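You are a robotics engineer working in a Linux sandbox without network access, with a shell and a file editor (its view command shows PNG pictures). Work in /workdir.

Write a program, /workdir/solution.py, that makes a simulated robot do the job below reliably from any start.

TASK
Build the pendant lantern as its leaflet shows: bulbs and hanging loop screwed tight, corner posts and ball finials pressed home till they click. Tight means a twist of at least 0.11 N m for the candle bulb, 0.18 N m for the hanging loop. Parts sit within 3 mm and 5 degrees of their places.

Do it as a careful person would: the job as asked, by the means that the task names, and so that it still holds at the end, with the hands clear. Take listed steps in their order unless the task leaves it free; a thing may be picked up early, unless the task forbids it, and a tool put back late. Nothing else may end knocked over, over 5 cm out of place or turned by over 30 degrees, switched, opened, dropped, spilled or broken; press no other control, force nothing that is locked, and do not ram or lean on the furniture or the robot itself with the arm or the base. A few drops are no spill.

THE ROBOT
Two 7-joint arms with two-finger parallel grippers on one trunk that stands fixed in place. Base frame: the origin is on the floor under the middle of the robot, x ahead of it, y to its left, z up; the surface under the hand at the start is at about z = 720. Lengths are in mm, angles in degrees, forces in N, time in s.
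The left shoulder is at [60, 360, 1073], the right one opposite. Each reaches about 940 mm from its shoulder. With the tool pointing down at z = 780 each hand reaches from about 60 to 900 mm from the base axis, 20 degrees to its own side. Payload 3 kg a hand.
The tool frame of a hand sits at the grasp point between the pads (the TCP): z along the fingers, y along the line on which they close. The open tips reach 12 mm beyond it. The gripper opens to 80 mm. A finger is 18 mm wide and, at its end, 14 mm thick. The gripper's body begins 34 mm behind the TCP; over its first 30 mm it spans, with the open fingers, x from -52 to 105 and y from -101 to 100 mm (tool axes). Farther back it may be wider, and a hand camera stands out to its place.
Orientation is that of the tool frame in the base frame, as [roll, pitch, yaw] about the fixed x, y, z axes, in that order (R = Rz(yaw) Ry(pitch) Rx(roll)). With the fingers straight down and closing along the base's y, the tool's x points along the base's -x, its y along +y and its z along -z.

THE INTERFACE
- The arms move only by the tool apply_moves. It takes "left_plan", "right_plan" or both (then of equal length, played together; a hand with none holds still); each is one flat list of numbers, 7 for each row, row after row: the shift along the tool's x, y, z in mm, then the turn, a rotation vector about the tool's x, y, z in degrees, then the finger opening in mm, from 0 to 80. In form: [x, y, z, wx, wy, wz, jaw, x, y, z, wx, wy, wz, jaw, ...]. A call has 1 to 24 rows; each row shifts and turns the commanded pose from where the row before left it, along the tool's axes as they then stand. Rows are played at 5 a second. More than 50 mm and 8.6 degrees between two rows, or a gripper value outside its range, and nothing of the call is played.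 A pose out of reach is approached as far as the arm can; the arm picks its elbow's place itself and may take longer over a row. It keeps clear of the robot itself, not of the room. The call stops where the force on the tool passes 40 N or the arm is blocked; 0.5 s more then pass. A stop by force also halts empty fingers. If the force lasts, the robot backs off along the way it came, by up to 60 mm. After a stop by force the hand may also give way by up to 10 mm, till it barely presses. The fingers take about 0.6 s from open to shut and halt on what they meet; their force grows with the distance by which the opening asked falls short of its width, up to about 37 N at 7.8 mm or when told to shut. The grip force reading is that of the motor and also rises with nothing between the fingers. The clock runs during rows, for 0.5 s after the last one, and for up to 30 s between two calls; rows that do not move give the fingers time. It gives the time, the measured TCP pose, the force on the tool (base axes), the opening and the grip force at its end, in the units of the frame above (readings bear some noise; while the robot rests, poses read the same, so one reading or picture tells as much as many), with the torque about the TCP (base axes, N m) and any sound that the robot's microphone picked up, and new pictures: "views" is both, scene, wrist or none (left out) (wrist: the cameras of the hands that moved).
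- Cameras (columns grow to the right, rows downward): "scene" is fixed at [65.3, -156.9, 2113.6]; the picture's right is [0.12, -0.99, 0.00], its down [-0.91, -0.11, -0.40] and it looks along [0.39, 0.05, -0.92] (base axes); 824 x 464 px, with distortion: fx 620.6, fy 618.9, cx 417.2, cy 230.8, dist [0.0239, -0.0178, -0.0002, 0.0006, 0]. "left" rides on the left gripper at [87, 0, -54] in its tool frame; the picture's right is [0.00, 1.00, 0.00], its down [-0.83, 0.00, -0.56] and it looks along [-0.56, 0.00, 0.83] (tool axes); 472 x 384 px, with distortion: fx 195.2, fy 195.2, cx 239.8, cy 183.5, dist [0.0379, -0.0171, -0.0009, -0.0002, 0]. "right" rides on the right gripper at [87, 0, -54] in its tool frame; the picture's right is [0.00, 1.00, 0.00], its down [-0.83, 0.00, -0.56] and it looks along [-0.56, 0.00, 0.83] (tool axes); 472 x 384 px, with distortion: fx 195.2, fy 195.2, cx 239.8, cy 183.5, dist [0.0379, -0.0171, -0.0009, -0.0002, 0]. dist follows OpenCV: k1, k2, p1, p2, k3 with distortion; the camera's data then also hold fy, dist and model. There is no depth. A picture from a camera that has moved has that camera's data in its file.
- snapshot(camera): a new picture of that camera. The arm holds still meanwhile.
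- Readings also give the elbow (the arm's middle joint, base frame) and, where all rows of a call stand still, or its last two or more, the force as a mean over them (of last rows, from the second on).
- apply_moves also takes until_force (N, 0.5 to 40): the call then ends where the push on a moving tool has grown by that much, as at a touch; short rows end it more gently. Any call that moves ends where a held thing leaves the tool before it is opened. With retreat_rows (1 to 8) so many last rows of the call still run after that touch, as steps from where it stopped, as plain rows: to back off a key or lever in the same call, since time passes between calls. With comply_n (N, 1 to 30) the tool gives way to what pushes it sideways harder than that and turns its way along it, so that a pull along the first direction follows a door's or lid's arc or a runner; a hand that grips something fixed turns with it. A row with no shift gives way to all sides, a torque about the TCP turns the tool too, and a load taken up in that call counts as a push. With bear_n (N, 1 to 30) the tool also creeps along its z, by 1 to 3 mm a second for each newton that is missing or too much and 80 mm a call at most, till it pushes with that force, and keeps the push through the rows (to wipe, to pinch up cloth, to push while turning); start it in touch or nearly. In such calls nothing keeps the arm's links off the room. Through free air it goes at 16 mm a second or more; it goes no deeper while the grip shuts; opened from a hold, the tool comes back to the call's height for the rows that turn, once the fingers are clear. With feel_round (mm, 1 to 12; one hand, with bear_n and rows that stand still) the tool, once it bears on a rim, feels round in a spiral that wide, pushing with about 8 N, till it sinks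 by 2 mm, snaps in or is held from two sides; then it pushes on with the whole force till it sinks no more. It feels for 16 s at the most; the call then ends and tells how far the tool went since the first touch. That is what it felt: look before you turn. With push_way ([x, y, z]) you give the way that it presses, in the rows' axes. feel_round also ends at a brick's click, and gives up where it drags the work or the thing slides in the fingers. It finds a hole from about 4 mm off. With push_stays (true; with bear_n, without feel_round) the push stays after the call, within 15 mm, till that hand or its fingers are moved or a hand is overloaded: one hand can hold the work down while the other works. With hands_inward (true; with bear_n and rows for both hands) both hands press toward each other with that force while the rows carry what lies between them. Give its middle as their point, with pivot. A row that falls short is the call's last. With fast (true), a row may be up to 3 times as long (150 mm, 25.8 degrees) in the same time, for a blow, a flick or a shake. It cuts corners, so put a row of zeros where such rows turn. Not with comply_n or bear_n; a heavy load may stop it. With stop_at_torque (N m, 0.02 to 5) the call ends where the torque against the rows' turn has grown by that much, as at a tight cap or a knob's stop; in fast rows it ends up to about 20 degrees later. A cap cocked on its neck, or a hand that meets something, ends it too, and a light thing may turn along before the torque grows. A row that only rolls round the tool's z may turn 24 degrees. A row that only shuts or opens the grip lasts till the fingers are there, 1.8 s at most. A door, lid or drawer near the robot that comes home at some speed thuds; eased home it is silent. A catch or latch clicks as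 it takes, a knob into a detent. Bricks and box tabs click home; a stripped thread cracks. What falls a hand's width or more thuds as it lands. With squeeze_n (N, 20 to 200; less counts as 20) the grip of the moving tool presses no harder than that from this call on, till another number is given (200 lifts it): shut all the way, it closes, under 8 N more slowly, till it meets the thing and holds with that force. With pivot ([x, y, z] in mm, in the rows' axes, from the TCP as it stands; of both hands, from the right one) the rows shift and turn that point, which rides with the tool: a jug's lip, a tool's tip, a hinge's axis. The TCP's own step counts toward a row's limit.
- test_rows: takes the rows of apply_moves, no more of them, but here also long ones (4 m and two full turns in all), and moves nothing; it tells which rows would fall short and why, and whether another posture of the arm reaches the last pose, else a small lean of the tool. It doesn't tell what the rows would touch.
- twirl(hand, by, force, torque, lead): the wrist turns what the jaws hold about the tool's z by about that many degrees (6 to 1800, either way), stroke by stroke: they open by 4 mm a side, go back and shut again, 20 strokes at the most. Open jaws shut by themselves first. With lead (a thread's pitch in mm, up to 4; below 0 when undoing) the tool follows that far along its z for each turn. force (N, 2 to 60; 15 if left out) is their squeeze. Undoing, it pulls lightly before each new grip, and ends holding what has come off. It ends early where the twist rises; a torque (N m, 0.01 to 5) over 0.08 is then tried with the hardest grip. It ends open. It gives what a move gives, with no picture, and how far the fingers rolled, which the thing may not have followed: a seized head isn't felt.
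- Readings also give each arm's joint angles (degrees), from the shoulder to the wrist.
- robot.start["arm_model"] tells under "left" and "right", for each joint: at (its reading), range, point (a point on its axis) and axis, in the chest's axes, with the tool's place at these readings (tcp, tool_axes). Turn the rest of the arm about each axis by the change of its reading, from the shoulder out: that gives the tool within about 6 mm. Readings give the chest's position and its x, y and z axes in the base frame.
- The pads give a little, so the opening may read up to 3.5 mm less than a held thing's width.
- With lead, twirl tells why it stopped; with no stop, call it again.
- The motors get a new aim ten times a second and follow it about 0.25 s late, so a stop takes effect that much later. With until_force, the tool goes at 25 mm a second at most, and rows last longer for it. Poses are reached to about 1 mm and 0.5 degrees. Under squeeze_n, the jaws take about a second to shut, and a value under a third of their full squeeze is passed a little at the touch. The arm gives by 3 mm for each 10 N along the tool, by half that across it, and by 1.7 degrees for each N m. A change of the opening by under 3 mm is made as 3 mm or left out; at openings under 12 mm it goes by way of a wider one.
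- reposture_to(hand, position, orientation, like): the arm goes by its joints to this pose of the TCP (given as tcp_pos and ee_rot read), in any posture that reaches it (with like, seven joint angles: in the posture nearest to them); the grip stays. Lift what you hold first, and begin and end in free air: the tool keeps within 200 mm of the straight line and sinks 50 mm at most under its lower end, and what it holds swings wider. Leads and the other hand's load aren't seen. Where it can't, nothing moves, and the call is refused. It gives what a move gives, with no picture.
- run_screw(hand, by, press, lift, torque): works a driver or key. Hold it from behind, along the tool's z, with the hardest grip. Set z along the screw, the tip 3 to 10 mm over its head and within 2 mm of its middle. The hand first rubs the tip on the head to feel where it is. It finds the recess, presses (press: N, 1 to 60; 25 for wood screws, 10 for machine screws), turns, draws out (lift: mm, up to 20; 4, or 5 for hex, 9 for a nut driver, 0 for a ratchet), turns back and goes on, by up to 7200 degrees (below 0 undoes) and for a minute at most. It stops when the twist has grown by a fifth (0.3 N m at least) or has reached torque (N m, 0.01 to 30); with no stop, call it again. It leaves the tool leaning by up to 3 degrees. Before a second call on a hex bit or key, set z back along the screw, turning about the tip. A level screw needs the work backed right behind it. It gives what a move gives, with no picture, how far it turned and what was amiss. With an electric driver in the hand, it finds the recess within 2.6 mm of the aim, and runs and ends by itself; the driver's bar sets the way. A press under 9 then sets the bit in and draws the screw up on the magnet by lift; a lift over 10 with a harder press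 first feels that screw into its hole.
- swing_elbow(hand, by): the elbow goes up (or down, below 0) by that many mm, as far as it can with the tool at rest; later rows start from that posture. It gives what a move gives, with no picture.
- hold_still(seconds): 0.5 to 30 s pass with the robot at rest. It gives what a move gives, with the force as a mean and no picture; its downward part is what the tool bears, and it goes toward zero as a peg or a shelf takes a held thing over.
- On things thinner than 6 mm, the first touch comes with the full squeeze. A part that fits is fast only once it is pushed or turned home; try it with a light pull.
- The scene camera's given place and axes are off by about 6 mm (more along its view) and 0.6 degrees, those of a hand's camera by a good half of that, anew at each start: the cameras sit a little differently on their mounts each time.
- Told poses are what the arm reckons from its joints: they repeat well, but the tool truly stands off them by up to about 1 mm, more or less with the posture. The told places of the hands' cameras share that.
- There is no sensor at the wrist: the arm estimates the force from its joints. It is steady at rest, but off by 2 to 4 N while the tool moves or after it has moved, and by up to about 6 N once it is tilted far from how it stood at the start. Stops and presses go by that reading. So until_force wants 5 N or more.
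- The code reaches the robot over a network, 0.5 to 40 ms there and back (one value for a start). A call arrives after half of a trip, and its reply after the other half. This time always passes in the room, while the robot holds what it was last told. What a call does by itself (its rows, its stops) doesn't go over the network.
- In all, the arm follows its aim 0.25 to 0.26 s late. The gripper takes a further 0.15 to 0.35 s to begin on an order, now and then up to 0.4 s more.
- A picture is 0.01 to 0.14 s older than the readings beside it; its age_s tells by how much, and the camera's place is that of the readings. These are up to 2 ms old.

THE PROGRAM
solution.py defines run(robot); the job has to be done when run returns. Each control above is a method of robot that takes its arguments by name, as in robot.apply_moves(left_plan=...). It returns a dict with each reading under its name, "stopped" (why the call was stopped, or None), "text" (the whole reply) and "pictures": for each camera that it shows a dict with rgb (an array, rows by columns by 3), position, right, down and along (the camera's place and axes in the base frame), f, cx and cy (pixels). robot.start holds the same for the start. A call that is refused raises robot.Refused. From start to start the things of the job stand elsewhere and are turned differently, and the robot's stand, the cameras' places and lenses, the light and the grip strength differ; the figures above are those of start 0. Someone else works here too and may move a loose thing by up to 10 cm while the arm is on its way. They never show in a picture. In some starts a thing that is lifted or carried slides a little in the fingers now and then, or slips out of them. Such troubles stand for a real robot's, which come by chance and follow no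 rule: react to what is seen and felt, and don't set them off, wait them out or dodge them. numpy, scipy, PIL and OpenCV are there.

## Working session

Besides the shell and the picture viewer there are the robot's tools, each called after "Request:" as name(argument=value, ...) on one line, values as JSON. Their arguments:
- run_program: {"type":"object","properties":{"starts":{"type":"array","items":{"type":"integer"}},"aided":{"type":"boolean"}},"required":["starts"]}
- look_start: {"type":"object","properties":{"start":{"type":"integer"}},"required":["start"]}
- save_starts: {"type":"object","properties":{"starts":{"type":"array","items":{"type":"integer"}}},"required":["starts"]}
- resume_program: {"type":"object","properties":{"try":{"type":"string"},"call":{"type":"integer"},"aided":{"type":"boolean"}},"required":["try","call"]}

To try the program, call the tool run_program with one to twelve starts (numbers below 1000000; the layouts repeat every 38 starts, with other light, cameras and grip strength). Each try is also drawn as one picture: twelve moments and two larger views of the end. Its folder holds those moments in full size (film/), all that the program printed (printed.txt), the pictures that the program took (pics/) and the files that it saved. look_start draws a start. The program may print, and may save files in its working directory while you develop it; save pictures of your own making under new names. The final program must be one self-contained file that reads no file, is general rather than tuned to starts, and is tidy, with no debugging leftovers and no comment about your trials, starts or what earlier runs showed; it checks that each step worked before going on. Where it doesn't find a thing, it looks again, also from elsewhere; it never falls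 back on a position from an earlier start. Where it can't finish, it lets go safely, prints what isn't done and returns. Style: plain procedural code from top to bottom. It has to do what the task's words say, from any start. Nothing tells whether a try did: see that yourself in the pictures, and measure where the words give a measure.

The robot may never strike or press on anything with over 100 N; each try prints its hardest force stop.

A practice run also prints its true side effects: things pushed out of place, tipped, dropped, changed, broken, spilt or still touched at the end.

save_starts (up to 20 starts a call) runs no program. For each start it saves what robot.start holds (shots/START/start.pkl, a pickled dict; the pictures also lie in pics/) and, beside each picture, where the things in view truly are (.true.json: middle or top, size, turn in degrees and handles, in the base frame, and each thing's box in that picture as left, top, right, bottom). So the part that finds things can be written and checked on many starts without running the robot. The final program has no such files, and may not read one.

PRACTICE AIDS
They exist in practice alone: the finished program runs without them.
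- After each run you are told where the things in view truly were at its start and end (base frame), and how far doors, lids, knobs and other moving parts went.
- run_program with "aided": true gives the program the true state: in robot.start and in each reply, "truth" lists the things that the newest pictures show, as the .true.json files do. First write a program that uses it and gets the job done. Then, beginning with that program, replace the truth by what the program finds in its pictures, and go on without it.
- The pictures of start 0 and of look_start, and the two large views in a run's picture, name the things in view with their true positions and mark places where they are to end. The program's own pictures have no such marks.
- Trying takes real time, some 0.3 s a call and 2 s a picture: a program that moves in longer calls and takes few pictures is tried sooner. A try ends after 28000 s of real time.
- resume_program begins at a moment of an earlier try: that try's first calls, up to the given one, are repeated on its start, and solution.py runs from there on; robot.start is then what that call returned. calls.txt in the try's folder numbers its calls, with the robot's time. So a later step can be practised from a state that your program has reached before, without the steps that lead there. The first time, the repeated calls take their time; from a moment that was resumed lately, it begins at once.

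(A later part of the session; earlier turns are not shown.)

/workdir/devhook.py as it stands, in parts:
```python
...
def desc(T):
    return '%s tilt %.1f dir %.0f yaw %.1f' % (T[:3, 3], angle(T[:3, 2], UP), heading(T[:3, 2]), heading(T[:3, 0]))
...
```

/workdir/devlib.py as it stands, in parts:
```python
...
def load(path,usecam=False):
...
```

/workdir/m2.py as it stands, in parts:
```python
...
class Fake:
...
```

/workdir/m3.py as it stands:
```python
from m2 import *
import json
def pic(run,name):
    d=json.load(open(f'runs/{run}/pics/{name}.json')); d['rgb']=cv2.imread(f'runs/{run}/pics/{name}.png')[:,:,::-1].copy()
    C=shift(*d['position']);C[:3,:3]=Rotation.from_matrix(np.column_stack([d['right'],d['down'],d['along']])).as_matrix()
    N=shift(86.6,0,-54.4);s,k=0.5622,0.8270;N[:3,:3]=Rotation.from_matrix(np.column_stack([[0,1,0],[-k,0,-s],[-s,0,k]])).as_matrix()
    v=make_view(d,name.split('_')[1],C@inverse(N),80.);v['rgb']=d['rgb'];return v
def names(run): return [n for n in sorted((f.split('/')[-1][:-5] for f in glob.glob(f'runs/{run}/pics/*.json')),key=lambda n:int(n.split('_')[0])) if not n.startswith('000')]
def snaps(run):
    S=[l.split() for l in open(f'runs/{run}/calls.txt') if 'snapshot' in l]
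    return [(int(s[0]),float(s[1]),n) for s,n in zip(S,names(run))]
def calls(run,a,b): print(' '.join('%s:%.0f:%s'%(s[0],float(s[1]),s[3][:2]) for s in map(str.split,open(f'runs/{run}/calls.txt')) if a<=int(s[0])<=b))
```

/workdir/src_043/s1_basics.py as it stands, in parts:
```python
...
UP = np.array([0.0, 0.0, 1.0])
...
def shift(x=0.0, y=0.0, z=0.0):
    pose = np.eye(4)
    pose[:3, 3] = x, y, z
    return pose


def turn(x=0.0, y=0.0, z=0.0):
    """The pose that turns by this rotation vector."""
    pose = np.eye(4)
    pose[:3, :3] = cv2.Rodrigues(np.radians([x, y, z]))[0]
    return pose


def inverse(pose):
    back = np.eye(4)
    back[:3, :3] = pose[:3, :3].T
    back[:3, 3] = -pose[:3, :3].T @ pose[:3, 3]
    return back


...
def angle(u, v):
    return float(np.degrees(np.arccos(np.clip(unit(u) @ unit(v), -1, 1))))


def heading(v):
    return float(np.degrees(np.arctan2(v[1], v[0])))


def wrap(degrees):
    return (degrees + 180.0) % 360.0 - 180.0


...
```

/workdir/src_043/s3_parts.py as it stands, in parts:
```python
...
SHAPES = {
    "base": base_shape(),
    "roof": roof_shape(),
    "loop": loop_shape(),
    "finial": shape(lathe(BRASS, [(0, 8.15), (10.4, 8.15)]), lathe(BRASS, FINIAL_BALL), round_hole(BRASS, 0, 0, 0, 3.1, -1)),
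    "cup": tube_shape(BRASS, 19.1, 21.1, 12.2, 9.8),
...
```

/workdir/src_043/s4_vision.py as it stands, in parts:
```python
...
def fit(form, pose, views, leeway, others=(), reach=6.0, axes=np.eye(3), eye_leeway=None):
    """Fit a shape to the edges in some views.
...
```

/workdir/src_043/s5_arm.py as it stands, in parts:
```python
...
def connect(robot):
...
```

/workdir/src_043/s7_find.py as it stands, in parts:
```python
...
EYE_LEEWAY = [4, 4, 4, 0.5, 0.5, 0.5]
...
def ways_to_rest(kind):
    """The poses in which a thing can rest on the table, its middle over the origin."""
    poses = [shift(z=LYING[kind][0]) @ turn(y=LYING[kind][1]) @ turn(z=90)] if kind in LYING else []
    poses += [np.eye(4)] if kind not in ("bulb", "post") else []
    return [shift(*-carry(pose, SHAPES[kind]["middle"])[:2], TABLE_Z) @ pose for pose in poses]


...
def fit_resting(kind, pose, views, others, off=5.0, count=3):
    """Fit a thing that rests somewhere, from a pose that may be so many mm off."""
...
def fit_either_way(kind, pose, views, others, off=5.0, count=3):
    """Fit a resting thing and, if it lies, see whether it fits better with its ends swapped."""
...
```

View /workdir/v/a.png

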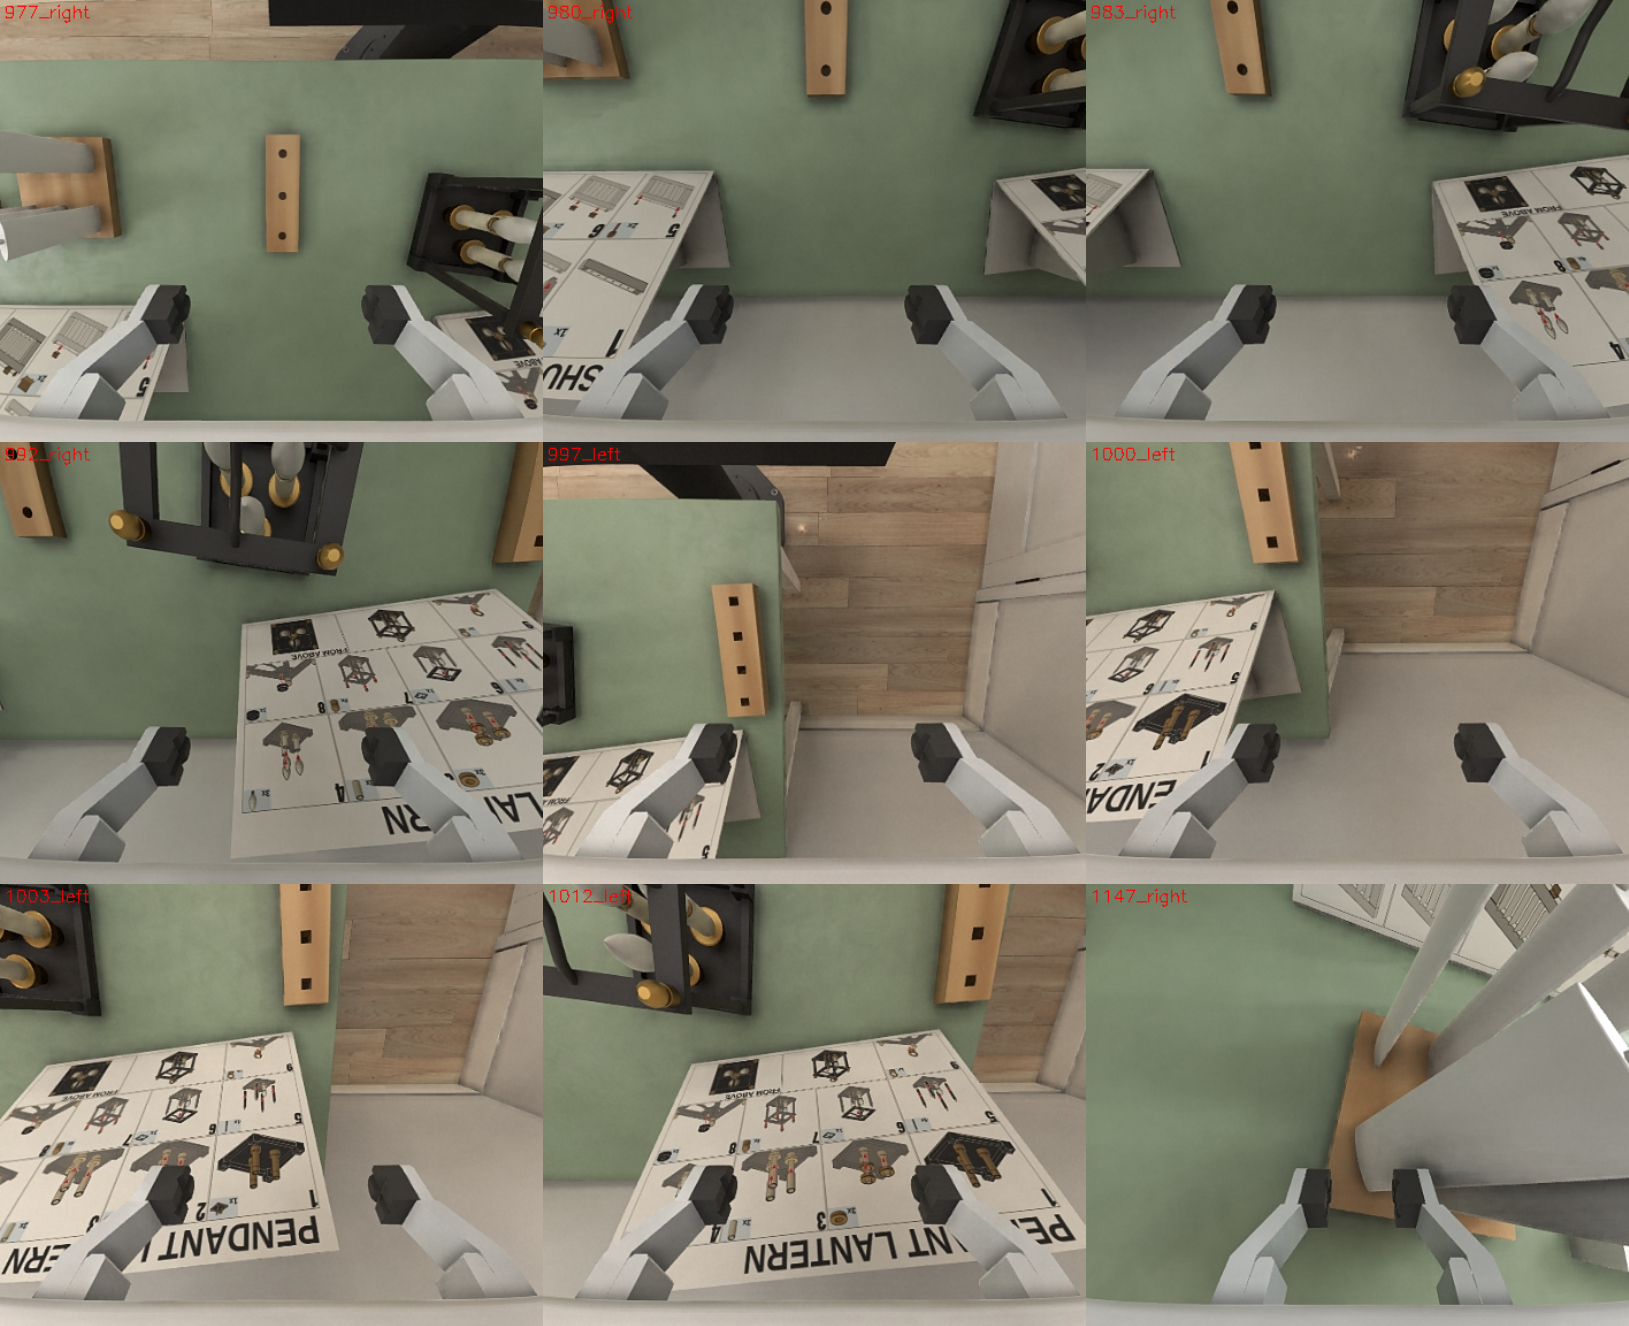

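```bash
cd /workdir && cat > x2.py <<'EOF'
exec(open("m2.py").read());exec(open("m3.py").read().split('\n',1)[1]);note=lambda *a:None
import sys
run=sys.argv[1];a,b=map(int,sys.argv[2:4])
last=None
for s in snaps(run):
    if a<=s[0]<=b:
        d=json.load(open(f'runs/{run}/pics/{s[2]}.json'))
        C=shift(*d['position']);C[:3,:3]=Rotation.from_matrix(np.column_stack([d['right'],d['down'],d['along']])).as_matrix()
        N=shift(86.6,0,-54.4);s_,k=0.5622,0.8270;N[:3,:3]=Rotation.from_matrix(np.column_stack([[0,1,0],[-k,0,-s_],[-s_,0,k]])).as_matrix()
        T=C@inverse(N)
        sc=abs(T[2,3]-1040)<7 and min(abs(T[0,3]-480),abs(T[0,3]-680))<8
        if sc:
            if last!='scan': print(s[0],'scan')
            last='scan';continue
        last=None
        print(s[0],int(s[1]),s[2],T[:3,3].round().astype(int),'yaw %.0f lean %.0f'%(wrap(heading(T[:3,1])-90),angle(T[:3,2],-UP)*np.sign(T[2,0])))
EOF
python3 x2.py 043_start2015 700 1250
```

```text
706 scan
744 1346 797_left [489 434 939] yaw -1 lean -0
751 1355 804_left [490 433 939] yaw -1 lean 0
754 1360 807_left [537  99 941] yaw -2 lean -0
757 1362 810_left [537  59 931] yaw -2 lean 1
760 1364 813_left [538  58 923] yaw -2 lean 1
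769 1375 822_left [538  59 938] yaw -2 lean 0
772 1387 825_left [581 260 816] yaw 7 lean -0
779 1395 832_left [581 261 817] yaw 7 lean -0
782 1403 835_left [ 607   63 1011] yaw 13 lean 0
785 1406 838_left [608 -17 991] yaw 13 lean 0
788 1408 841_left [608 -17 983] yaw 13 lean 0
796 1417 850_left [ 608  -18 1000] yaw 13 lean 0
800 1436 854_right [376  43 778] yaw -30 lean 4
807 1445 861_right [376  42 779] yaw -29 lean 4
816 scan
854 1511 909_left [574 407 844] yaw -160 lean 10
857 1515 912_left [571 407 844] yaw -80 lean 10
860 1518 915_left [571 406 844] yaw 0 lean 10
863 1522 918_left [573 406 843] yaw 80 lean 10
867 1532 922_right [ 548 -247  833] yaw -62 lean 10
870 1535 925_right [ 552 -248  834] yaw 18 lean 10
873 1539 928_right [ 554 -245  834] yaw 98 lean 10
876 1543 931_right [ 551 -241  835] yaw 178 lean 10
883 1561 938_left [490 436 863] yaw -155 lean 10
886 1564 941_left [489 435 863] yaw -75 lean 10
889 1568 944_left [490 434 863] yaw 5 lean 10
892 1572 948_left [490 433 863] yaw 85 lean 10
896 1582 952_left [546 433 863] yaw -156 lean 10
899 1586 955_left [545 432 863] yaw -76 lean 10
902 1590 958_left [545 432 863] yaw 3 lean 10
905 1594 961_left [546 431 864] yaw 83 lean 10
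911 scan
988 1713 1045_right [440 253 780] yaw 102 lean -11
995 1721 1052_right [440 254 781] yaw 100 lean -11
999 1737 1056_right [678 -99 956] yaw -92 lean 75
1002 1739 1059_right [678 -98 955] yaw -92 lean 75
1005 1741 1062_right [ 679 -100  948] yaw -92 lean 75
1017 1764 1075_right [680 -95 999] yaw -22 lean -0
1022 1782 1080_left [390 348 781] yaw 26 lean 16
1029 1790 1087_left [391 349 781] yaw 30 lean 16
1040 scan
1079 1869 1138_right [ 546 -249  834] yaw -62 lean 10
1082 1873 1141_right [ 550 -250  834] yaw 18 lean 10
1085 1877 1144_right [ 552 -246  835] yaw 98 lean 10
1088 1880 1147_right [ 548 -243  835] yaw 178 lean 10
1095 1898 1154_left [579 407 843] yaw -160 lean 10
1098 1902 1157_left [578 407 843] yaw -80 lean 10
1101 1906 1160_left [577 405 843] yaw -0 lean 10
1104 1910 1163_left [579 405 843] yaw 80 lean 10
1108 1920 1167_left [490 435 863] yaw -155 lean 10
1111 1923 1170_left [488 435 863] yaw -75 lean 10
1114 1927 1173_left [488 433 863] yaw 5 lean 10
1117 1931 1176_left [490 433 862] yaw 85 lean 10
1121 1942 1181_left [546 436 862] yaw -156 lean 10
1124 1945 1184_left [546 435 862] yaw -76 lean 10
1127 1949 1187_left [546 434 862] yaw 4 lean 10
1130 1953 1190_left [546 434 862] yaw 84 lean 10
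1135 scan
1211 2058 1272_left [511 198 779] yaw -127 lean -4
1218 2066 1279_left [510 197 779] yaw -128 lean -4
1228 scan
```

```bash
cd /workdir && python3 x2.py 043_start2015 1250 1800 | grep -v "lean 10$"; cat > x4.py <<'EOF'
import cv2,numpy as np,sys
run=sys.argv[1];I=[]
for n in sys.argv[2:]:
    im=cv2.imread(f'runs/{run}/pics/{n}.png');im=cv2.resize(im[130:330,140:340],None,fx=2,fy=2,interpolation=cv2.INTER_CUBIC);cv2.putText(im,n,(3,15),0,.5,(0,0,255),1);I.append(im)
I+= [0*I[0]]*(-len(I)%4)
cv2.imwrite('v/a.png',np.vstack([np.hstack(I[i:i+4]) for i in range(0,len(I),4)]))
EOF
python3 x4.py 043_start2015 854_right 861_right 1045_right 1052_right 1080_left 1087_left 1272_left 1279_left; python3 -c "
from m3 import *
for a in (807,995,1029,1218): calls('043_start2015',a,a+8)"; cat slips.py
```

```text
1251 scan
1322 scan
1398 2325 1461_left [603  99 781] yaw -99 lean -25
1410 2348 1473_left [580 210 779] yaw -45 lean 4
1417 2357 1480_left [579 211 779] yaw -47 lean 4
1426 scan
1520 scan
1595 2605 1660_left [608 206 780] yaw -17 lean -11
1602 2614 1667_left [608 206 781] yaw -15 lean -11
1606 2625 1671_left [683  59 954] yaw 87 lean 75
1609 2627 1674_left [683  58 954] yaw 87 lean 75
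1612 2629 1677_left [684  59 946] yaw 87 lean 76
1624 2652 1690_left [684  53 998] yaw 19 lean -0
1627 2666 1693_left [744 158 782] yaw -28 lean -25
1630 2673 1696_left [746 155 781] yaw -30 lean -25
1642 2699 1708_left [660 210 779] yaw 45 lean 4
1645 2705 1711_left [662 213 779] yaw 72 lean 4
1652 2714 1718_left [662 214 779] yaw 72 lean 4
1657 2733 1723_left [488 -90 963] yaw -167 lean 90
1660 2735 1726_left [528 -90 953] yaw -167 lean 90
1663 2737 1729_left [528 -88 945] yaw -167 lean 90
1678 2762 1744_left [532 -87 999] yaw -164 lean 0
1687 scan
1782 scan
807:1445:sn 808:1451:ap 809:1453:ho 810:1455:ap 811:1456:ap 812:1457:ap 813:1460:ap 814:1462:ap 815:1463:ap
995:1722:sn 996:1732:ap 997:1737:ap 998:1738:ap 999:1738:sn 1000:1739:ap 1001:1739:ap 1002:1739:sn 1003:1741:ap
1029:1790:sn 1030:1803:ap 1031:1804:ho 1032:1805:ap 1033:1807:ho 1034:1808:ap 1035:1809:ap 1036:1813:ap 1037:1815:ap
1218:2067:sn 1219:2070:ap 1220:2072:ho 1221:2073:ap 1222:2074:ap 1223:2075:ap 1224:2081:ap 1225:2082:re 1226:2084:ap
import re,glob,sys
import numpy as np
for d in sorted(sum((glob.glob('runs/%03d_*'%int(r)) for r in sys.argv[1:]),[])):
    L=open(d+'/trace.txt').read().split('\n');last=None;t0=None;out=[];base=None
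    for l in L:
        m=re.match(r'#(\d+) t(\d+) \w \S+ +(\{.*?\})? *\[([^\]]*)\].* w ([\d.]+) ([\d.]+)',l)
        if l.startswith('PLAN'): t0=None;plan=l;goal=np.array(l.split(' to [')[1].split(']')[0].split(),float)
        if m:
            last=m
            if t0 is None and m[3] and 'squeeze' in m[3] and float(m[6])>15: t0=int(m[2]);p0=np.array(m[4].split(),float)
        if l.startswith('SETBACK') and 'slipped' in l:
            p=np.array(last[4].split(),float)
            out.append('%s #%s +%ds h%d d%d g%d'%(l.split()[2],last[1],int(last[2])-t0,p[2]-720,np.linalg.norm((p-p0)[:2]),np.linalg.norm((p-goal)[:2])))
    if out: print(d[5:],'; '.join(out))
```

View /workdir/v/a.png

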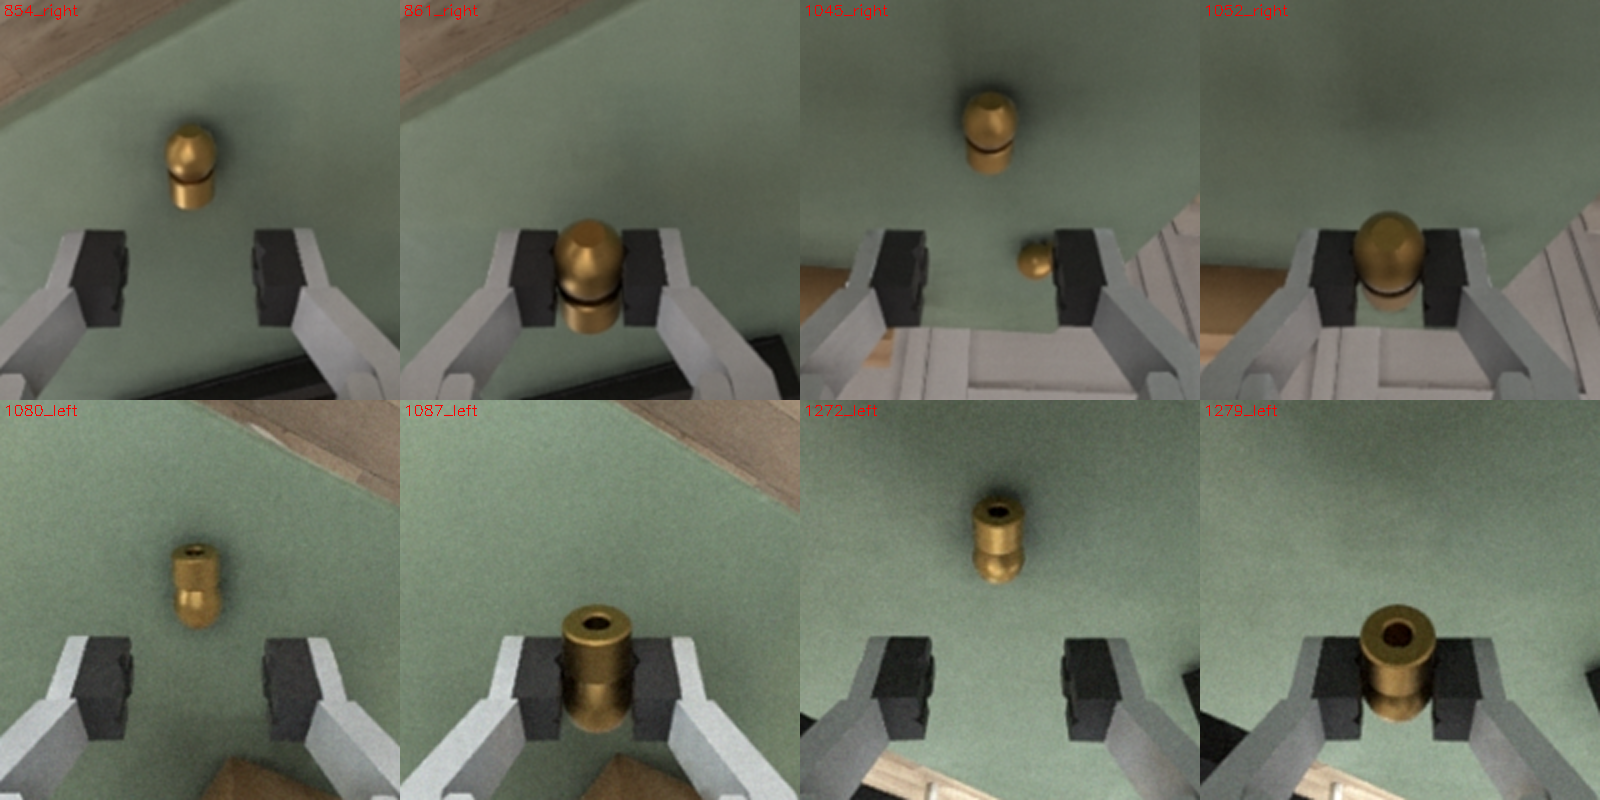

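```bash
cd /workdir && python3 slips.py $(seq 14 42) 2>&1 | tail -70
```

```text
030_start10 post #592 +6s h222 d136 g172
030_start11 cup #118 +3s h88 d0 g245
030_start15 finial #576 +1s h59 d0 g305; finial #754 +7s h196 d19 g92
030_start18 post #460 +7s h220 d233 g276; post #869 +106s h244 d111 g363
030_start19 post #713 +83s h211 d406 g1
030_start8 post #477 +71s h376 d4 g436
030_start9 post #537 +5s h222 d158 g255
032_start18 finial #705 +2s h59 d0 g129; collar #839 +5s h128 d26 g174; loop #968 +9s h116 d218 g167
032_start19 post #518 +2s h219 d1 g358; finial #631 +9s h164 d1 g356; finial #686 +7s h257 d1 g258
032_start8 finial #601 +2s h60 d0 g295; loop #788 +2s h61 d1 g100
032_start9 post #540 +7s h221 d270 g124
033_start0 finial #776 +1s h49 d0 g290
033_start19 finial #763 +7s h135 d0 g200
033_start2 cup #79 +2s h57 d0 g287; sleeve #246 +5s h151 d0 g260; finial #747 +21s h259 d289 g93; collar #916 +2s h58 d0 g206
033_start48 loop #771 +7s h160 d50 g230
036_start38 post #555 +5s h220 d212 g267; finial #714 +9s h220 d0 g381
036_start40 cup #146 +5s h24 d0 g471; finial #687 +19s h258 d195 g189
036_start45 loop #765 +1s h48 d0 g323; loop #817 +1s h53 d0 g325; loop #868 +1s h48 d0 g323
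036_start47 loop #251 +4s h37 d0 g268; post #538 +8s h220 d242 g56
036_start50 cup #109 +5s h24 d0 g220; finial #630 +7s h165 d26 g316
038_start54 cup #95 +8s h362 d384 g712; finial #961 +14s h257 d43 g211
038_start81 roof #619 +9s h358 d823 g602
038_start83 finial #758 +9s h118 d60 g158; finial #815 +7s h360 d689 g598
038_start85 collar #846 +8s h158 d18 g165
Traceback (most recent call last):
  File "/workdir/slips.py", line 4, in <module>
    L=open(d+'/trace.txt').read().split('\n');last=None;t0=None;out=[];base=None
      ~~~~^^^^^^^^^^^^^^^^
FileNotFoundError: [Errno 2] No such file or directory: 'runs/039_start20/trace.txt'
```

```bash
cd /workdir && cat > falls.py <<'EOF'
import re,glob,sys,pickle,os
import numpy as np
out=[]
for d in sorted(glob.glob('runs/0*')):
    if not os.path.exists(d+'/trace.txt'): continue
    L=open(d+'/trace.txt').read().split('\n');last=None
    for i,l in enumerate(L):
        m=re.match(r'#(\d+) t(\d+) (\w) \S+ +(\{.*?\})? *\[([^\]]*)\] \[([^\]]*)\].* w ([\d.]+) ([\d.]+)',l)
        if l.startswith('PLAN'): hand=l.split()[2][0];kind=l.split()[1];p0=np.array(l.split('[')[1].split(']')[0].split(),float)
        if l.startswith('CHECKPOINT'): before=int(l.split()[1])
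        if m and 'left the tool' in l: last=m
        if l.startswith('SETBACK') and 'slipped' in l and last:
            p=np.array(last[5].split(),float)
            after=next((int(x.split()[1]) for x in L[i:] if x.startswith('CHECKPOINT') and 'surveyed' in x),None)
            try: A,B=[[t['pose'][:3,3] for t in pickle.load(open(f'{d}/state_{n}.pkl','rb'))['THINGS'] if t['kind']==kind] for n in (before,after)]
            except Exception as e: continue
            A=[a for a in A if np.linalg.norm(a-p0)>12];new=[b for b in B if all(np.linalg.norm(a-b)>15 for a in A)]
            out.append((kind,p[2]-720,'%s at %s -> %s  dist %s'%(d[5:],p[:2].round(),new[0].round() if new else None,np.linalg.norm((new[0]-p)[:2]).round() if new else 'LOST')));last=None
for o in sorted(out):
    if o[0]!='post':print(o[0],'h%d'%o[1],o[2])
print(pickle.load(open(f'{d}/state_{after}.pkl','rb'))['ROOM']['edges'] if 0 else '')
EOF
python3 falls.py; python3 - <<'EOF'
import pickle,glob,numpy as np
np.set_printoptions(precision=0,suppress=True,linewidth=200)
for d in sorted(glob.glob('/workdir/runs/038_*')):
    n=[int(l.split()[1]) for l in open(d+'/trace.txt') if l.startswith('CHECKPOINT') and 'surveyed' in l][0]
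    S=pickle.load(open(f'{d}/state_{n}.pkl','rb'));E=S['ROOM']['edges']
    w=lambda p:-(E[:,:2]@p[:2]+E[:,2])
    b=[t for t in S['THINGS'] if t['kind']=='base'][0]['pose'][:3,3]
    o=np.argsort(np.arctan2(E[:,1],E[:,0])%(2*np.pi)+0*E[:,0]);near=E[:,0].argmin();left=E[:,1].argmax()
    print(d[-7:],'base',b[:2],'near/left edge',w(b)[[near,left]],'finials',[tuple(w(t['pose'][:3,3])[[near,left]].round().astype(int).tolist()) for t in S['THINGS'] if t['kind']=='finial'])
EOF
```

```text
collar h58 033_start2 at [343. -72.] -> [341. -71. 720.]  dist 2.0
collar h128 032_start18 at [ 669. -316.] -> [ 651. -329.  720.]  dist 22.0
collar h158 038_start85 at [ 692. -169.] -> [ 693. -164.  720.]  dist 5.0
cup h57 033_start2 at [ 364. -244.] -> [ 347. -245.  720.]  dist 16.0
cup h58 036_start40 at [ 480. -463.] -> [ 477. -463.  720.]  dist 3.0
cup h58 030_start11 at [ 528. -140.] -> [ 527. -138.  720.]  dist 3.0
cup h59 036_start50 at [ 552. -234.] -> [ 550. -237.  720.]  dist 4.0
cup h116 038_start54 at [603. -90.] -> [ 571. -124.  720.]  dist 46.0
finial h49 033_start0 at [832.  99.] -> [845. 106. 728.]  dist 15.0
finial h59 032_start18 at [575.  32.] -> [520. -12. 728.]  dist 70.0
finial h59 030_start15 at [437. -71.] -> [437. -64. 728.]  dist 8.0
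finial h60 042_start19 at [ 448. -242.] -> [ 456. -277.  720.]  dist 36.0
finial h60 032_start8 at [434. 196.] -> [440. 129. 728.]  dist 68.0
finial h99 038_start83 at [548. 128.] -> [523. 155. 728.]  dist 37.0
finial h118 038_start83 at [562. 143.] -> [525. 117. 728.]  dist 46.0
finial h135 033_start19 at [617.  90.] -> [607.  71. 728.]  dist 22.0
finial h164 032_start19 at [416.  91.] -> [483.  22. 728.]  dist 96.0
finial h165 036_start50 at [438.  10.] -> [448. -73. 728.]  dist 83.0
finial h196 030_start15 at [511. -13.] -> [617. -31. 728.]  dist 107.0
finial h220 036_start38 at [488.  58.] -> [586. 123. 720.]  dist 117.0
finial h257 032_start19 at [ 388. -179.] -> [ 479. -221.  728.]  dist 100.0
finial h257 038_start54 at [537. -52.] -> [627. -79. 728.]  dist 94.0
finial h258 036_start40 at [537. 207.] -> [365. 247. 728.]  dist 176.0
finial h259 033_start2 at [581. 123.] -> [552. 149. 728.]  dist 39.0
loop h48 036_start45 at [ 487. -341.] -> [ 479. -337.  735.]  dist 9.0
loop h48 036_start45 at [ 485. -339.] -> [ 479. -330.  735.]  dist 11.0
loop h53 036_start45 at [ 485. -342.] -> [ 479. -334.  735.]  dist 10.0
loop h54 036_start47 at [874. -73.] -> [879. -59. 735.]  dist 14.0
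loop h61 032_start8 at [ 538. -243.] -> [ 547. -244.  735.]  dist 9.0
loop h86 032_start18 at [ 747. -442.] -> [ 781. -452.  735.]  dist 35.0
loop h160 033_start48 at [ 571. -206.] -> [ 519. -227.  735.]  dist 56.0
roof h206 038_start81 at [660. 214.] -> [661. 217. 720.]  dist 3.0
sleeve h151 033_start2 at [ 262. -113.] -> [ 262. -114.  720.]  dist 2.0

start52 base [ 662. -136.] near/left edge [222. 496.] finials [(141, 264), (78, 232), (396, 387), (352, 102)]
start53 base [ 616. -171.] near/left edge [226. 481.] finials [(114, 238), (95, 616), (151, 308), (34, 378)]
start54 base [685.  67.] near/left edge [245. 433.] finials [(366, 87), (41, 408), (92, 522), (69, 340)]
start55 base [744.  14.] near/left edge [304. 436.] finials [(194, 357), (83, 510), (32, 329), (95, 30)]
start56 base [ 621. -149.] near/left edge [181. 459.] finials [(34, 79), (39, 260), (148, 281), (132, 329)]
start57 base [ 565. -121.] near/left edge [225. 481.] finials [(62, 540), (380, 330), (27, 429), (76, 254)]
start79 base [701. -58.] near/left edge [211. 458.] finials [(359, 56), (150, 252), (78, 513), (70, 274)]
start81 base [627.  -8.] near/left edge [237. 458.] finials [(134, 111), (37, 170), (146, 272), (45, 507)]
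start83 base [681. -82.] near/left edge [241. 482.] finials [(81, 298), (106, 322), (95, 179), (142, 229)]
start84 base [570. -78.] near/left edge [230. 438.] finials [(111, 95), (101, 296), (92, 151), (99, 232)]
start85 base [725.  -5.] near/left edge [235. 455.] finials [(99, 255), (203, 260), (47, 163), (84, 564)]
start86 base [675.   0.] near/left edge [235. 450.] finials [(60, 89), (369, 438), (64, 367), (362, -7)]
```

```bash
cd /workdir && python3 x2.py 043_start35 60 620 | awk '{printf "%s; ", $0} END {print ""}' | sed 's/  */ /g; s/_right/r/g; s/_left/l/g; s/yaw //g; s/lean //g'
```

```text
60 92 072r [ 585 -135 865] -52 10; 63 96 075r [ 586 -137 865] 28 10; 66 100 079r [ 587 -137 864] 108 10; 69 104 082r [ 588 -135 864] -172 10; 72 126 086r [ 750 -524 779] 90 0; 79 134 094r [ 750 -523 779] 90 -0; 82 139 098r [ 666 -144 850] 81 -0; 85 141 101r [ 626 -144 840] 81 -0; 88 143 104r [ 626 -144 832] 82 0; 96 153 113r [ 627 -144 829] 82 0; 99 161 117r [ 782 -138 780] 30 -0; 106 169 125r [ 782 -138 780] 30 -0; 109 172 128r [ 646 -167 860] 36 0; 112 175 131r [ 566 -167 840] 36 0; 115 177 134r [ 566 -167 832] 36 0; 123 187 143r [ 566 -167 830] 37 0; 128 204 150l [ 445 -269 779] -60 -0; 135 213 157l [ 446 -268 778] -60 0; 138 218 161l [ 656 -104 859] -53 0; 141 220 164l [ 576 -105 839] -53 0; 144 222 167l [ 576 -104 831] -53 0; 152 233 176l [ 576 -105 828] -53 -0; 156 260 181r [ 669 -337 811] 90 -0; 163 269 188r [ 669 -337 811] 90 0; 166 275 192r [ 625 -143 871] 97 0; 169 276 195r [ 625 -143 871] 97 1; 172 278 198r [ 626 -143 863] 97 1; 180 289 207r [ 626 -142 846] 96 1; 185 310 213l [ 454 -202 809] 0 0; 192 319 220l [ 455 -202 810] 0 0; 195 321 223l [ 526 -168 880] 6 0; 198 323 226l [ 565 -168 870] 6 1; 201 325 230l [ 565 -168 863] 6 1; 224 353 254l [ 565 -169 845] 7 0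; 228 366 259r [ 443 -499 810] 0 -0; 235 374 266r [ 444 -499 810] 0 -0; 239 383 271r [ 576 -104 871] 6 -0; 242 385 274r [ 576 -104 871] 7 0; 245 387 277r [ 576 -104 863] 7 0; 253 398 285r [ 576 -104 846] 7 0; 256 415 289r [ 786 -402 783] 73 -21; 263 423 296r [ 786 -402 782] 73 -23; 266 429 299r [ 666 -143 878] -69 75; 269 431 302r [ 625 -143 868] -69 74; 272 433 305r [ 625 -143 860] -69 74; 281 449 315r [ 626 -145 904] 146 0; 309 579 347r [ 625 -144 897] 138 -0; 312 588 350r [ 525 -299 783] 83 27; 319 596 358r [ 525 -297 782] 83 28; 322 604 361r [ 566 -168 868] 66 -70; 325 606 364r [ 566 -168 868] 66 -70; 328 608 367r [ 566 -168 860] 66 -70; 336 619 375r [ 566 -168 904] 136 -0; 364 749 407r [ 564 -167 897] 128 0; 367 773 410r [ 743 -190 782] 152 -10; 379 798 423r [ 460 -308 782] 90 -22; 383 824 427r [ 460 -306 782] -90 30; 396 850 441r [ 461 -309 782] 90 -22; 400 876 446r [ 460 -306 782] -89 30; 413 902 459r [ 460 -310 782] 90 -22; 417 928 464r [ 461 -306 782] -90 30; 430 955 477r [ 459 -307 781] 90 -22; 437 scan; 476 1019 524r [ 459 -306 781] 91 -12; 483 1028 532r [ 460 -305 781] 90 -10; 486 1034 535r [ 519 -164 889] 112 75; 489 1038 538r [ 575 -107 869] 112 75; 492 1039 541r [ 576 -107 861] 112 74; 500 1050 549r [ 575 -105 904] 112 0; 528 1180 579r [ 573 -104 897] 103 -0; 531 1193 582r [572 275 940] -178 15; 538 1202 589r [570 276 939] -178 15; 542 1215 594r [ 622 -250 941] 172 15; 545 1217 597r [ 651 -222 931] 172 15; 548 1219 600r [ 651 -223 924] 172 15; 557 1231 609r [ 651 -222 938] 172 15; 562 1245 614l [681 277 938] 2 0; 569 1253 621l [682 278 939] 2 -0; 572 1259 624l [707 -79 942] -8 -0; 575 1261 627l [668 -78 931] -8 0; 578 1263 630l [668 -78 923] -8 0; 590 1278 643l [669 -77 939] -8 -1; 593 1284 646l [628 276 940] 3 0; 600 1292 653l [628 277 939] 2 1; 604 1300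 657l [ 506 -242 942] -8 0; 607 1302 660l [ 507 -203 932] -8 1; 610 1304 663l [ 507 -203 924] -8 1; 619 1316 672l [ 507 -203 940] -8 0; 
```

View /workdir/runs/043_start35/film.png

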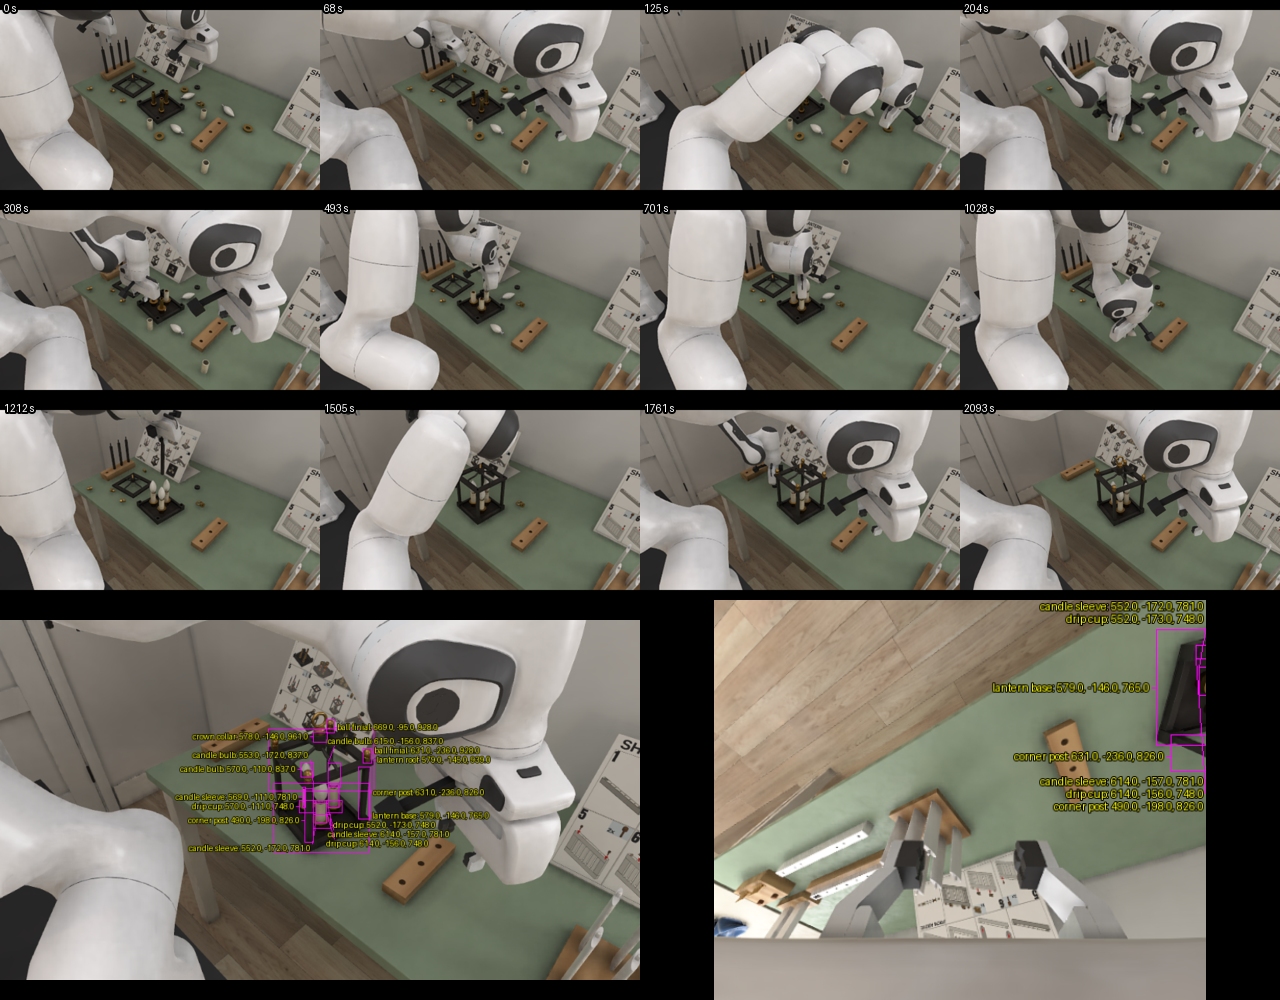

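```bash
cd /workdir && python3 x2.py 043_start35 620 1000 | awk '{printf "%s; ", $0} END {print ""}' | sed 's/  */ /g; s/_right/r/g; s/_left/l/g; s/yaw //g; s/lean //g'; python3 x4.py 043_start35 410_right 423_right 427_right 524_right; python3 -c "
from m3 import *
calls('043_start35',364,400)"
```

```text
622 1322 675l [740 279 940] 1 0; 629 1331 682l [739 280 939] 2 0; 632 1337 685l [554 -30 942] -8 -0; 635 1339 688l [526 -59 932] -8 -0; 638 1341 691l [526 -59 924] -8 -0; 647 1353 701l [526 -59 939] -8 -0; 650 1366 704l [623 107 816] -26 0; 657 1375 711l [623 106 816] -26 0; 660 1383 714l [ 587 -181 1000] -38 -0; 663 1385 717l [ 588 -141 990] -38 0; 666 1387 720l [ 588 -141 982] -38 0; 674 1397 728l [ 588 -141 1000] -38 0; 680 1433 735r [ 848 -174 782] -105 45; 695 1482 750r [430 252 780] -21 4; 702 1490 757r [430 253 780] -23 4; 707 1512 763r [ 690 -225 966] -83 90; 710 1514 766r [ 650 -225 956] -83 90; 713 1515 769r [ 650 -225 948] -83 90; 725 1538 781r [ 650 -221 999] -32 0; 730 1561 786l [508 141 780] -72 -4; 737 1570 793l [508 141 779] -73 -4; 741 1578 797l [710 -72 965] -98 -90; 744 1580 800l [671 -72 955] -98 -90; 747 1582 803l [671 -73 947] -98 -90; 759 1605 816l [670 -78 998] -96 0; 762 1614 819l [491 33 778] 142 4; 769 1622 826l [490 34 779] 142 4; 773 1634 830l [ 501 -246 963] -173 90; 776 1636 833l [ 501 -205 954] -173 90; 779 1638 836l [ 501 -205 946] -173 90; 791 1660 848l [ 505 -203 998] -172 0; 795 1674 853l [769 163 779] -16 -0; 807 1699 865l [640 170 779] -90 4; 814 1708 872l [641 169 779] -91 4; 818 1720 876l [520 -57 954] 172 90; 821 1723 879l [520 -59 954] 172 90; 824 1725 882l [520 -58 946] 172 90; 836 1748 894l [524 -58 998] -177 0; 839 1758 897l [620 89 779] -45 0; 846 1767 905l [621 91 778] -45 0; 849 1773 908l [ 627 -140 1014] -38 -0; 852 1775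 911l [ 587 -140 1003] -37 -0; 855 1777 914l [ 587 -141 995] -37 -0; 863 1786 922l [ 587 -141 1015] -38 0; 866 1791 925l [ 589 -141 1069] -149 10; 869 1796 928l [ 586 -140 1070] -29 10; 873 1816 932r [ 740 -286 796] -19 25; 885 1843 944r [ 641 -545 781] 90 48; 892 1852 951r [ 639 -546 781] 93 48; 896 1864 956r [ 588 -142 998] 97 -55; 899 1866 959r [ 587 -142 998] 97 -55; 902 1868 962r [ 587 -141 989] 97 -55; 910 1879 970r [ 588 -140 1062] -162 -0; 955 2083 1017r [ 585 -147 1055] 152 -1; 
364:750:sn 365:772:ap 366:773:ap 367:773:sn 368:774:ap 369:775:ap 370:777:ap 371:779:ap 372:781:ap 373:786:ap 374:789:ap 375:791:ap 376:793:ap 377:798:ap 378:798:ap 379:798:sn 380:822:ap 381:823:ap 382:824:ap 383:824:sn 384:825:ap 385:826:ap 386:828:ap 387:830:ap 388:832:ap 389:833:ap 390:836:ap 391:838:ap 392:839:ap 393:849:ap 394:850:ap 395:851:ap 396:851:sn 397:874:ap 398:875:ap 399:876:ap 400:876:sn
```

View /workdir/v/a.png

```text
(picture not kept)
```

```bash
cd /workdir && python3 x4.py 043_start35 956_right 962_right 970_right 1017_right; cat > x5.py <<'EOF'
exec(open("m2.py").read());exec(open("m3.py").read().split('\n',1)[1]);note=lambda *a:None
connect(Fake(0));run='043_start35'
calls(run,900,960)
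P=lambda n:pic(run,n+'_right')
V=[P(n) for n in ('072','075','079','082')]
best=max((fit(SHAPES['base'],shift(589,-139,720)@turn(z=h),V,[6,6,0,0,0,5],[],12) for h in range(0,360,10)),key=lambda x:x[1])
b=best[0]
for r in (12,4): b,ag=fit(SHAPES['base'],b,V,[6,6,0,0,0,2],[],r,eye_leeway=EYE_LEEWAY);print(desc(b),ag)
rest=ways_to_rest('bulb')[0]
V=[P(n) for n in('423','524')]
p,ag=fit_either_way('bulb',shift(460,-310)@turn(z=90)@rest,[P('427')],[],4);print('427',desc(p),ag)
for n in ('423','441','477','524'):
    p0=shift(460,-310)@turn(z=heading(p[:3,2]))@rest
    q,ag=fit_resting('bulb',p0,[P(n)],[],4);print(n,desc(q),ag)
    q,ag=fit_either_way('bulb',p0,[P(n)],[],4);print(' either',desc(q),ag)
v=P('970');roof,ag=fit(SHAPES['roof'],b@shift(z=183.5),[v],[3,3,.7,.2,.2,2]);print('roof',desc(roof),ag)
for h in range(0,180,30):
    p,ag=fit_either_way('loop',roof@shift(z=70)@turn(z=h),[v],[(SHAPES['roof'],roof)],4)
    if ag>.45:print(desc(p),ag)
EOF
python3 x5.py
```

```text
900:1868:ap 901:1868:ap 902:1869:sn 903:1869:ap 904:1870:ap 905:1871:ap 906:1873:ap 907:1875:ap 908:1879:ap 909:1880:ap 910:1880:sn 911:1882:ap 912:1883:ap 913:1908:tw 914:1910:ap 915:1915:ap 916:1916:ap 917:1926:tw 918:1928:ap 919:1933:ap 920:1934:ap 921:1944:tw 922:1946:ap 923:1951:ap 924:1952:ap 925:1962:tw 926:1964:ap 927:1969:ap 928:1970:ap 929:1980:tw 930:1981:ap 931:1987:ap 932:1987:ap 933:1998:tw 934:1999:ap 935:2005:ap 936:2005:ap 937:2015:tw 938:2017:ap 939:2022:ap 940:2023:ap 941:2033:tw 942:2035:ap 943:2040:ap 944:2041:ap 945:2046:tw 946:2048:ap 947:2049:ap 948:2062:tw 949:2064:ap 950:2065:ap 951:2079:tw 952:2081:ap 953:2083:ap 954:2084:ap 955:2084:sn 956:2085:ap 957:2091:ap 958:2092:ap 959:2093:ap
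[ 589.51 -138.22  720.  ] tilt 0.0 dir -148 yaw -98.7 0.917094017094017
[ 589.51 -138.22  720.  ] tilt 0.0 dir -138 yaw -98.9 0.917094017094017
427 [ 460.09 -263.2   733.6 ] tilt 87.6 dir -90 yaw -0.0 0.7722772277227723
423 [ 459.78 -262.44  731.59] tilt 84.9 dir -90 yaw 0.1 0.8970588235294118
 either [ 459.78 -262.44  731.59] tilt 84.9 dir -90 yaw 0.1 0.8970588235294118
441 [ 459.92 -262.38  731.45] tilt 84.7 dir -90 yaw -0.1 0.9117647058823529
 either [ 459.92 -262.38  731.45] tilt 84.7 dir -90 yaw -0.1 0.9117647058823529
477 [ 458.69 -262.68  731.47] tilt 84.7 dir -90 yaw 0.4 0.9264705882352942
 either [ 458.69 -262.68  731.47] tilt 84.7 dir -90 yaw 0.4 0.9264705882352942
524 [ 458.73 -262.85  731.9 ] tilt 85.3 dir -90 yaw 0.5 0.868421052631579
 either [ 458.73 -262.85  731.9 ] tilt 85.3 dir -90 yaw 0.5 0.868421052631579
roof [ 587.42 -139.82  903.4 ] tilt 0.0 dir 168 yaw -98.2 0.5432780847145487
[ 588.14 -140.    973.4 ] tilt 0.0 dir 135 yaw -130.8 0.5
[ 587.64 -139.93  973.4 ] tilt 0.0 dir -158 yaw -4.2 0.8524590163934426
[ 587.57 -139.85  973.4 ] tilt 0.0 dir 173 yaw -2.8 0.8688524590163934
[ 587.56 -139.81  973.4 ] tilt 0.0 dir 144 yaw -2.0 0.8333333333333334
[ 587.89 -139.74  973.4 ] tilt 0.0 dir 156 yaw 40.6 0.5333333333333333
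```

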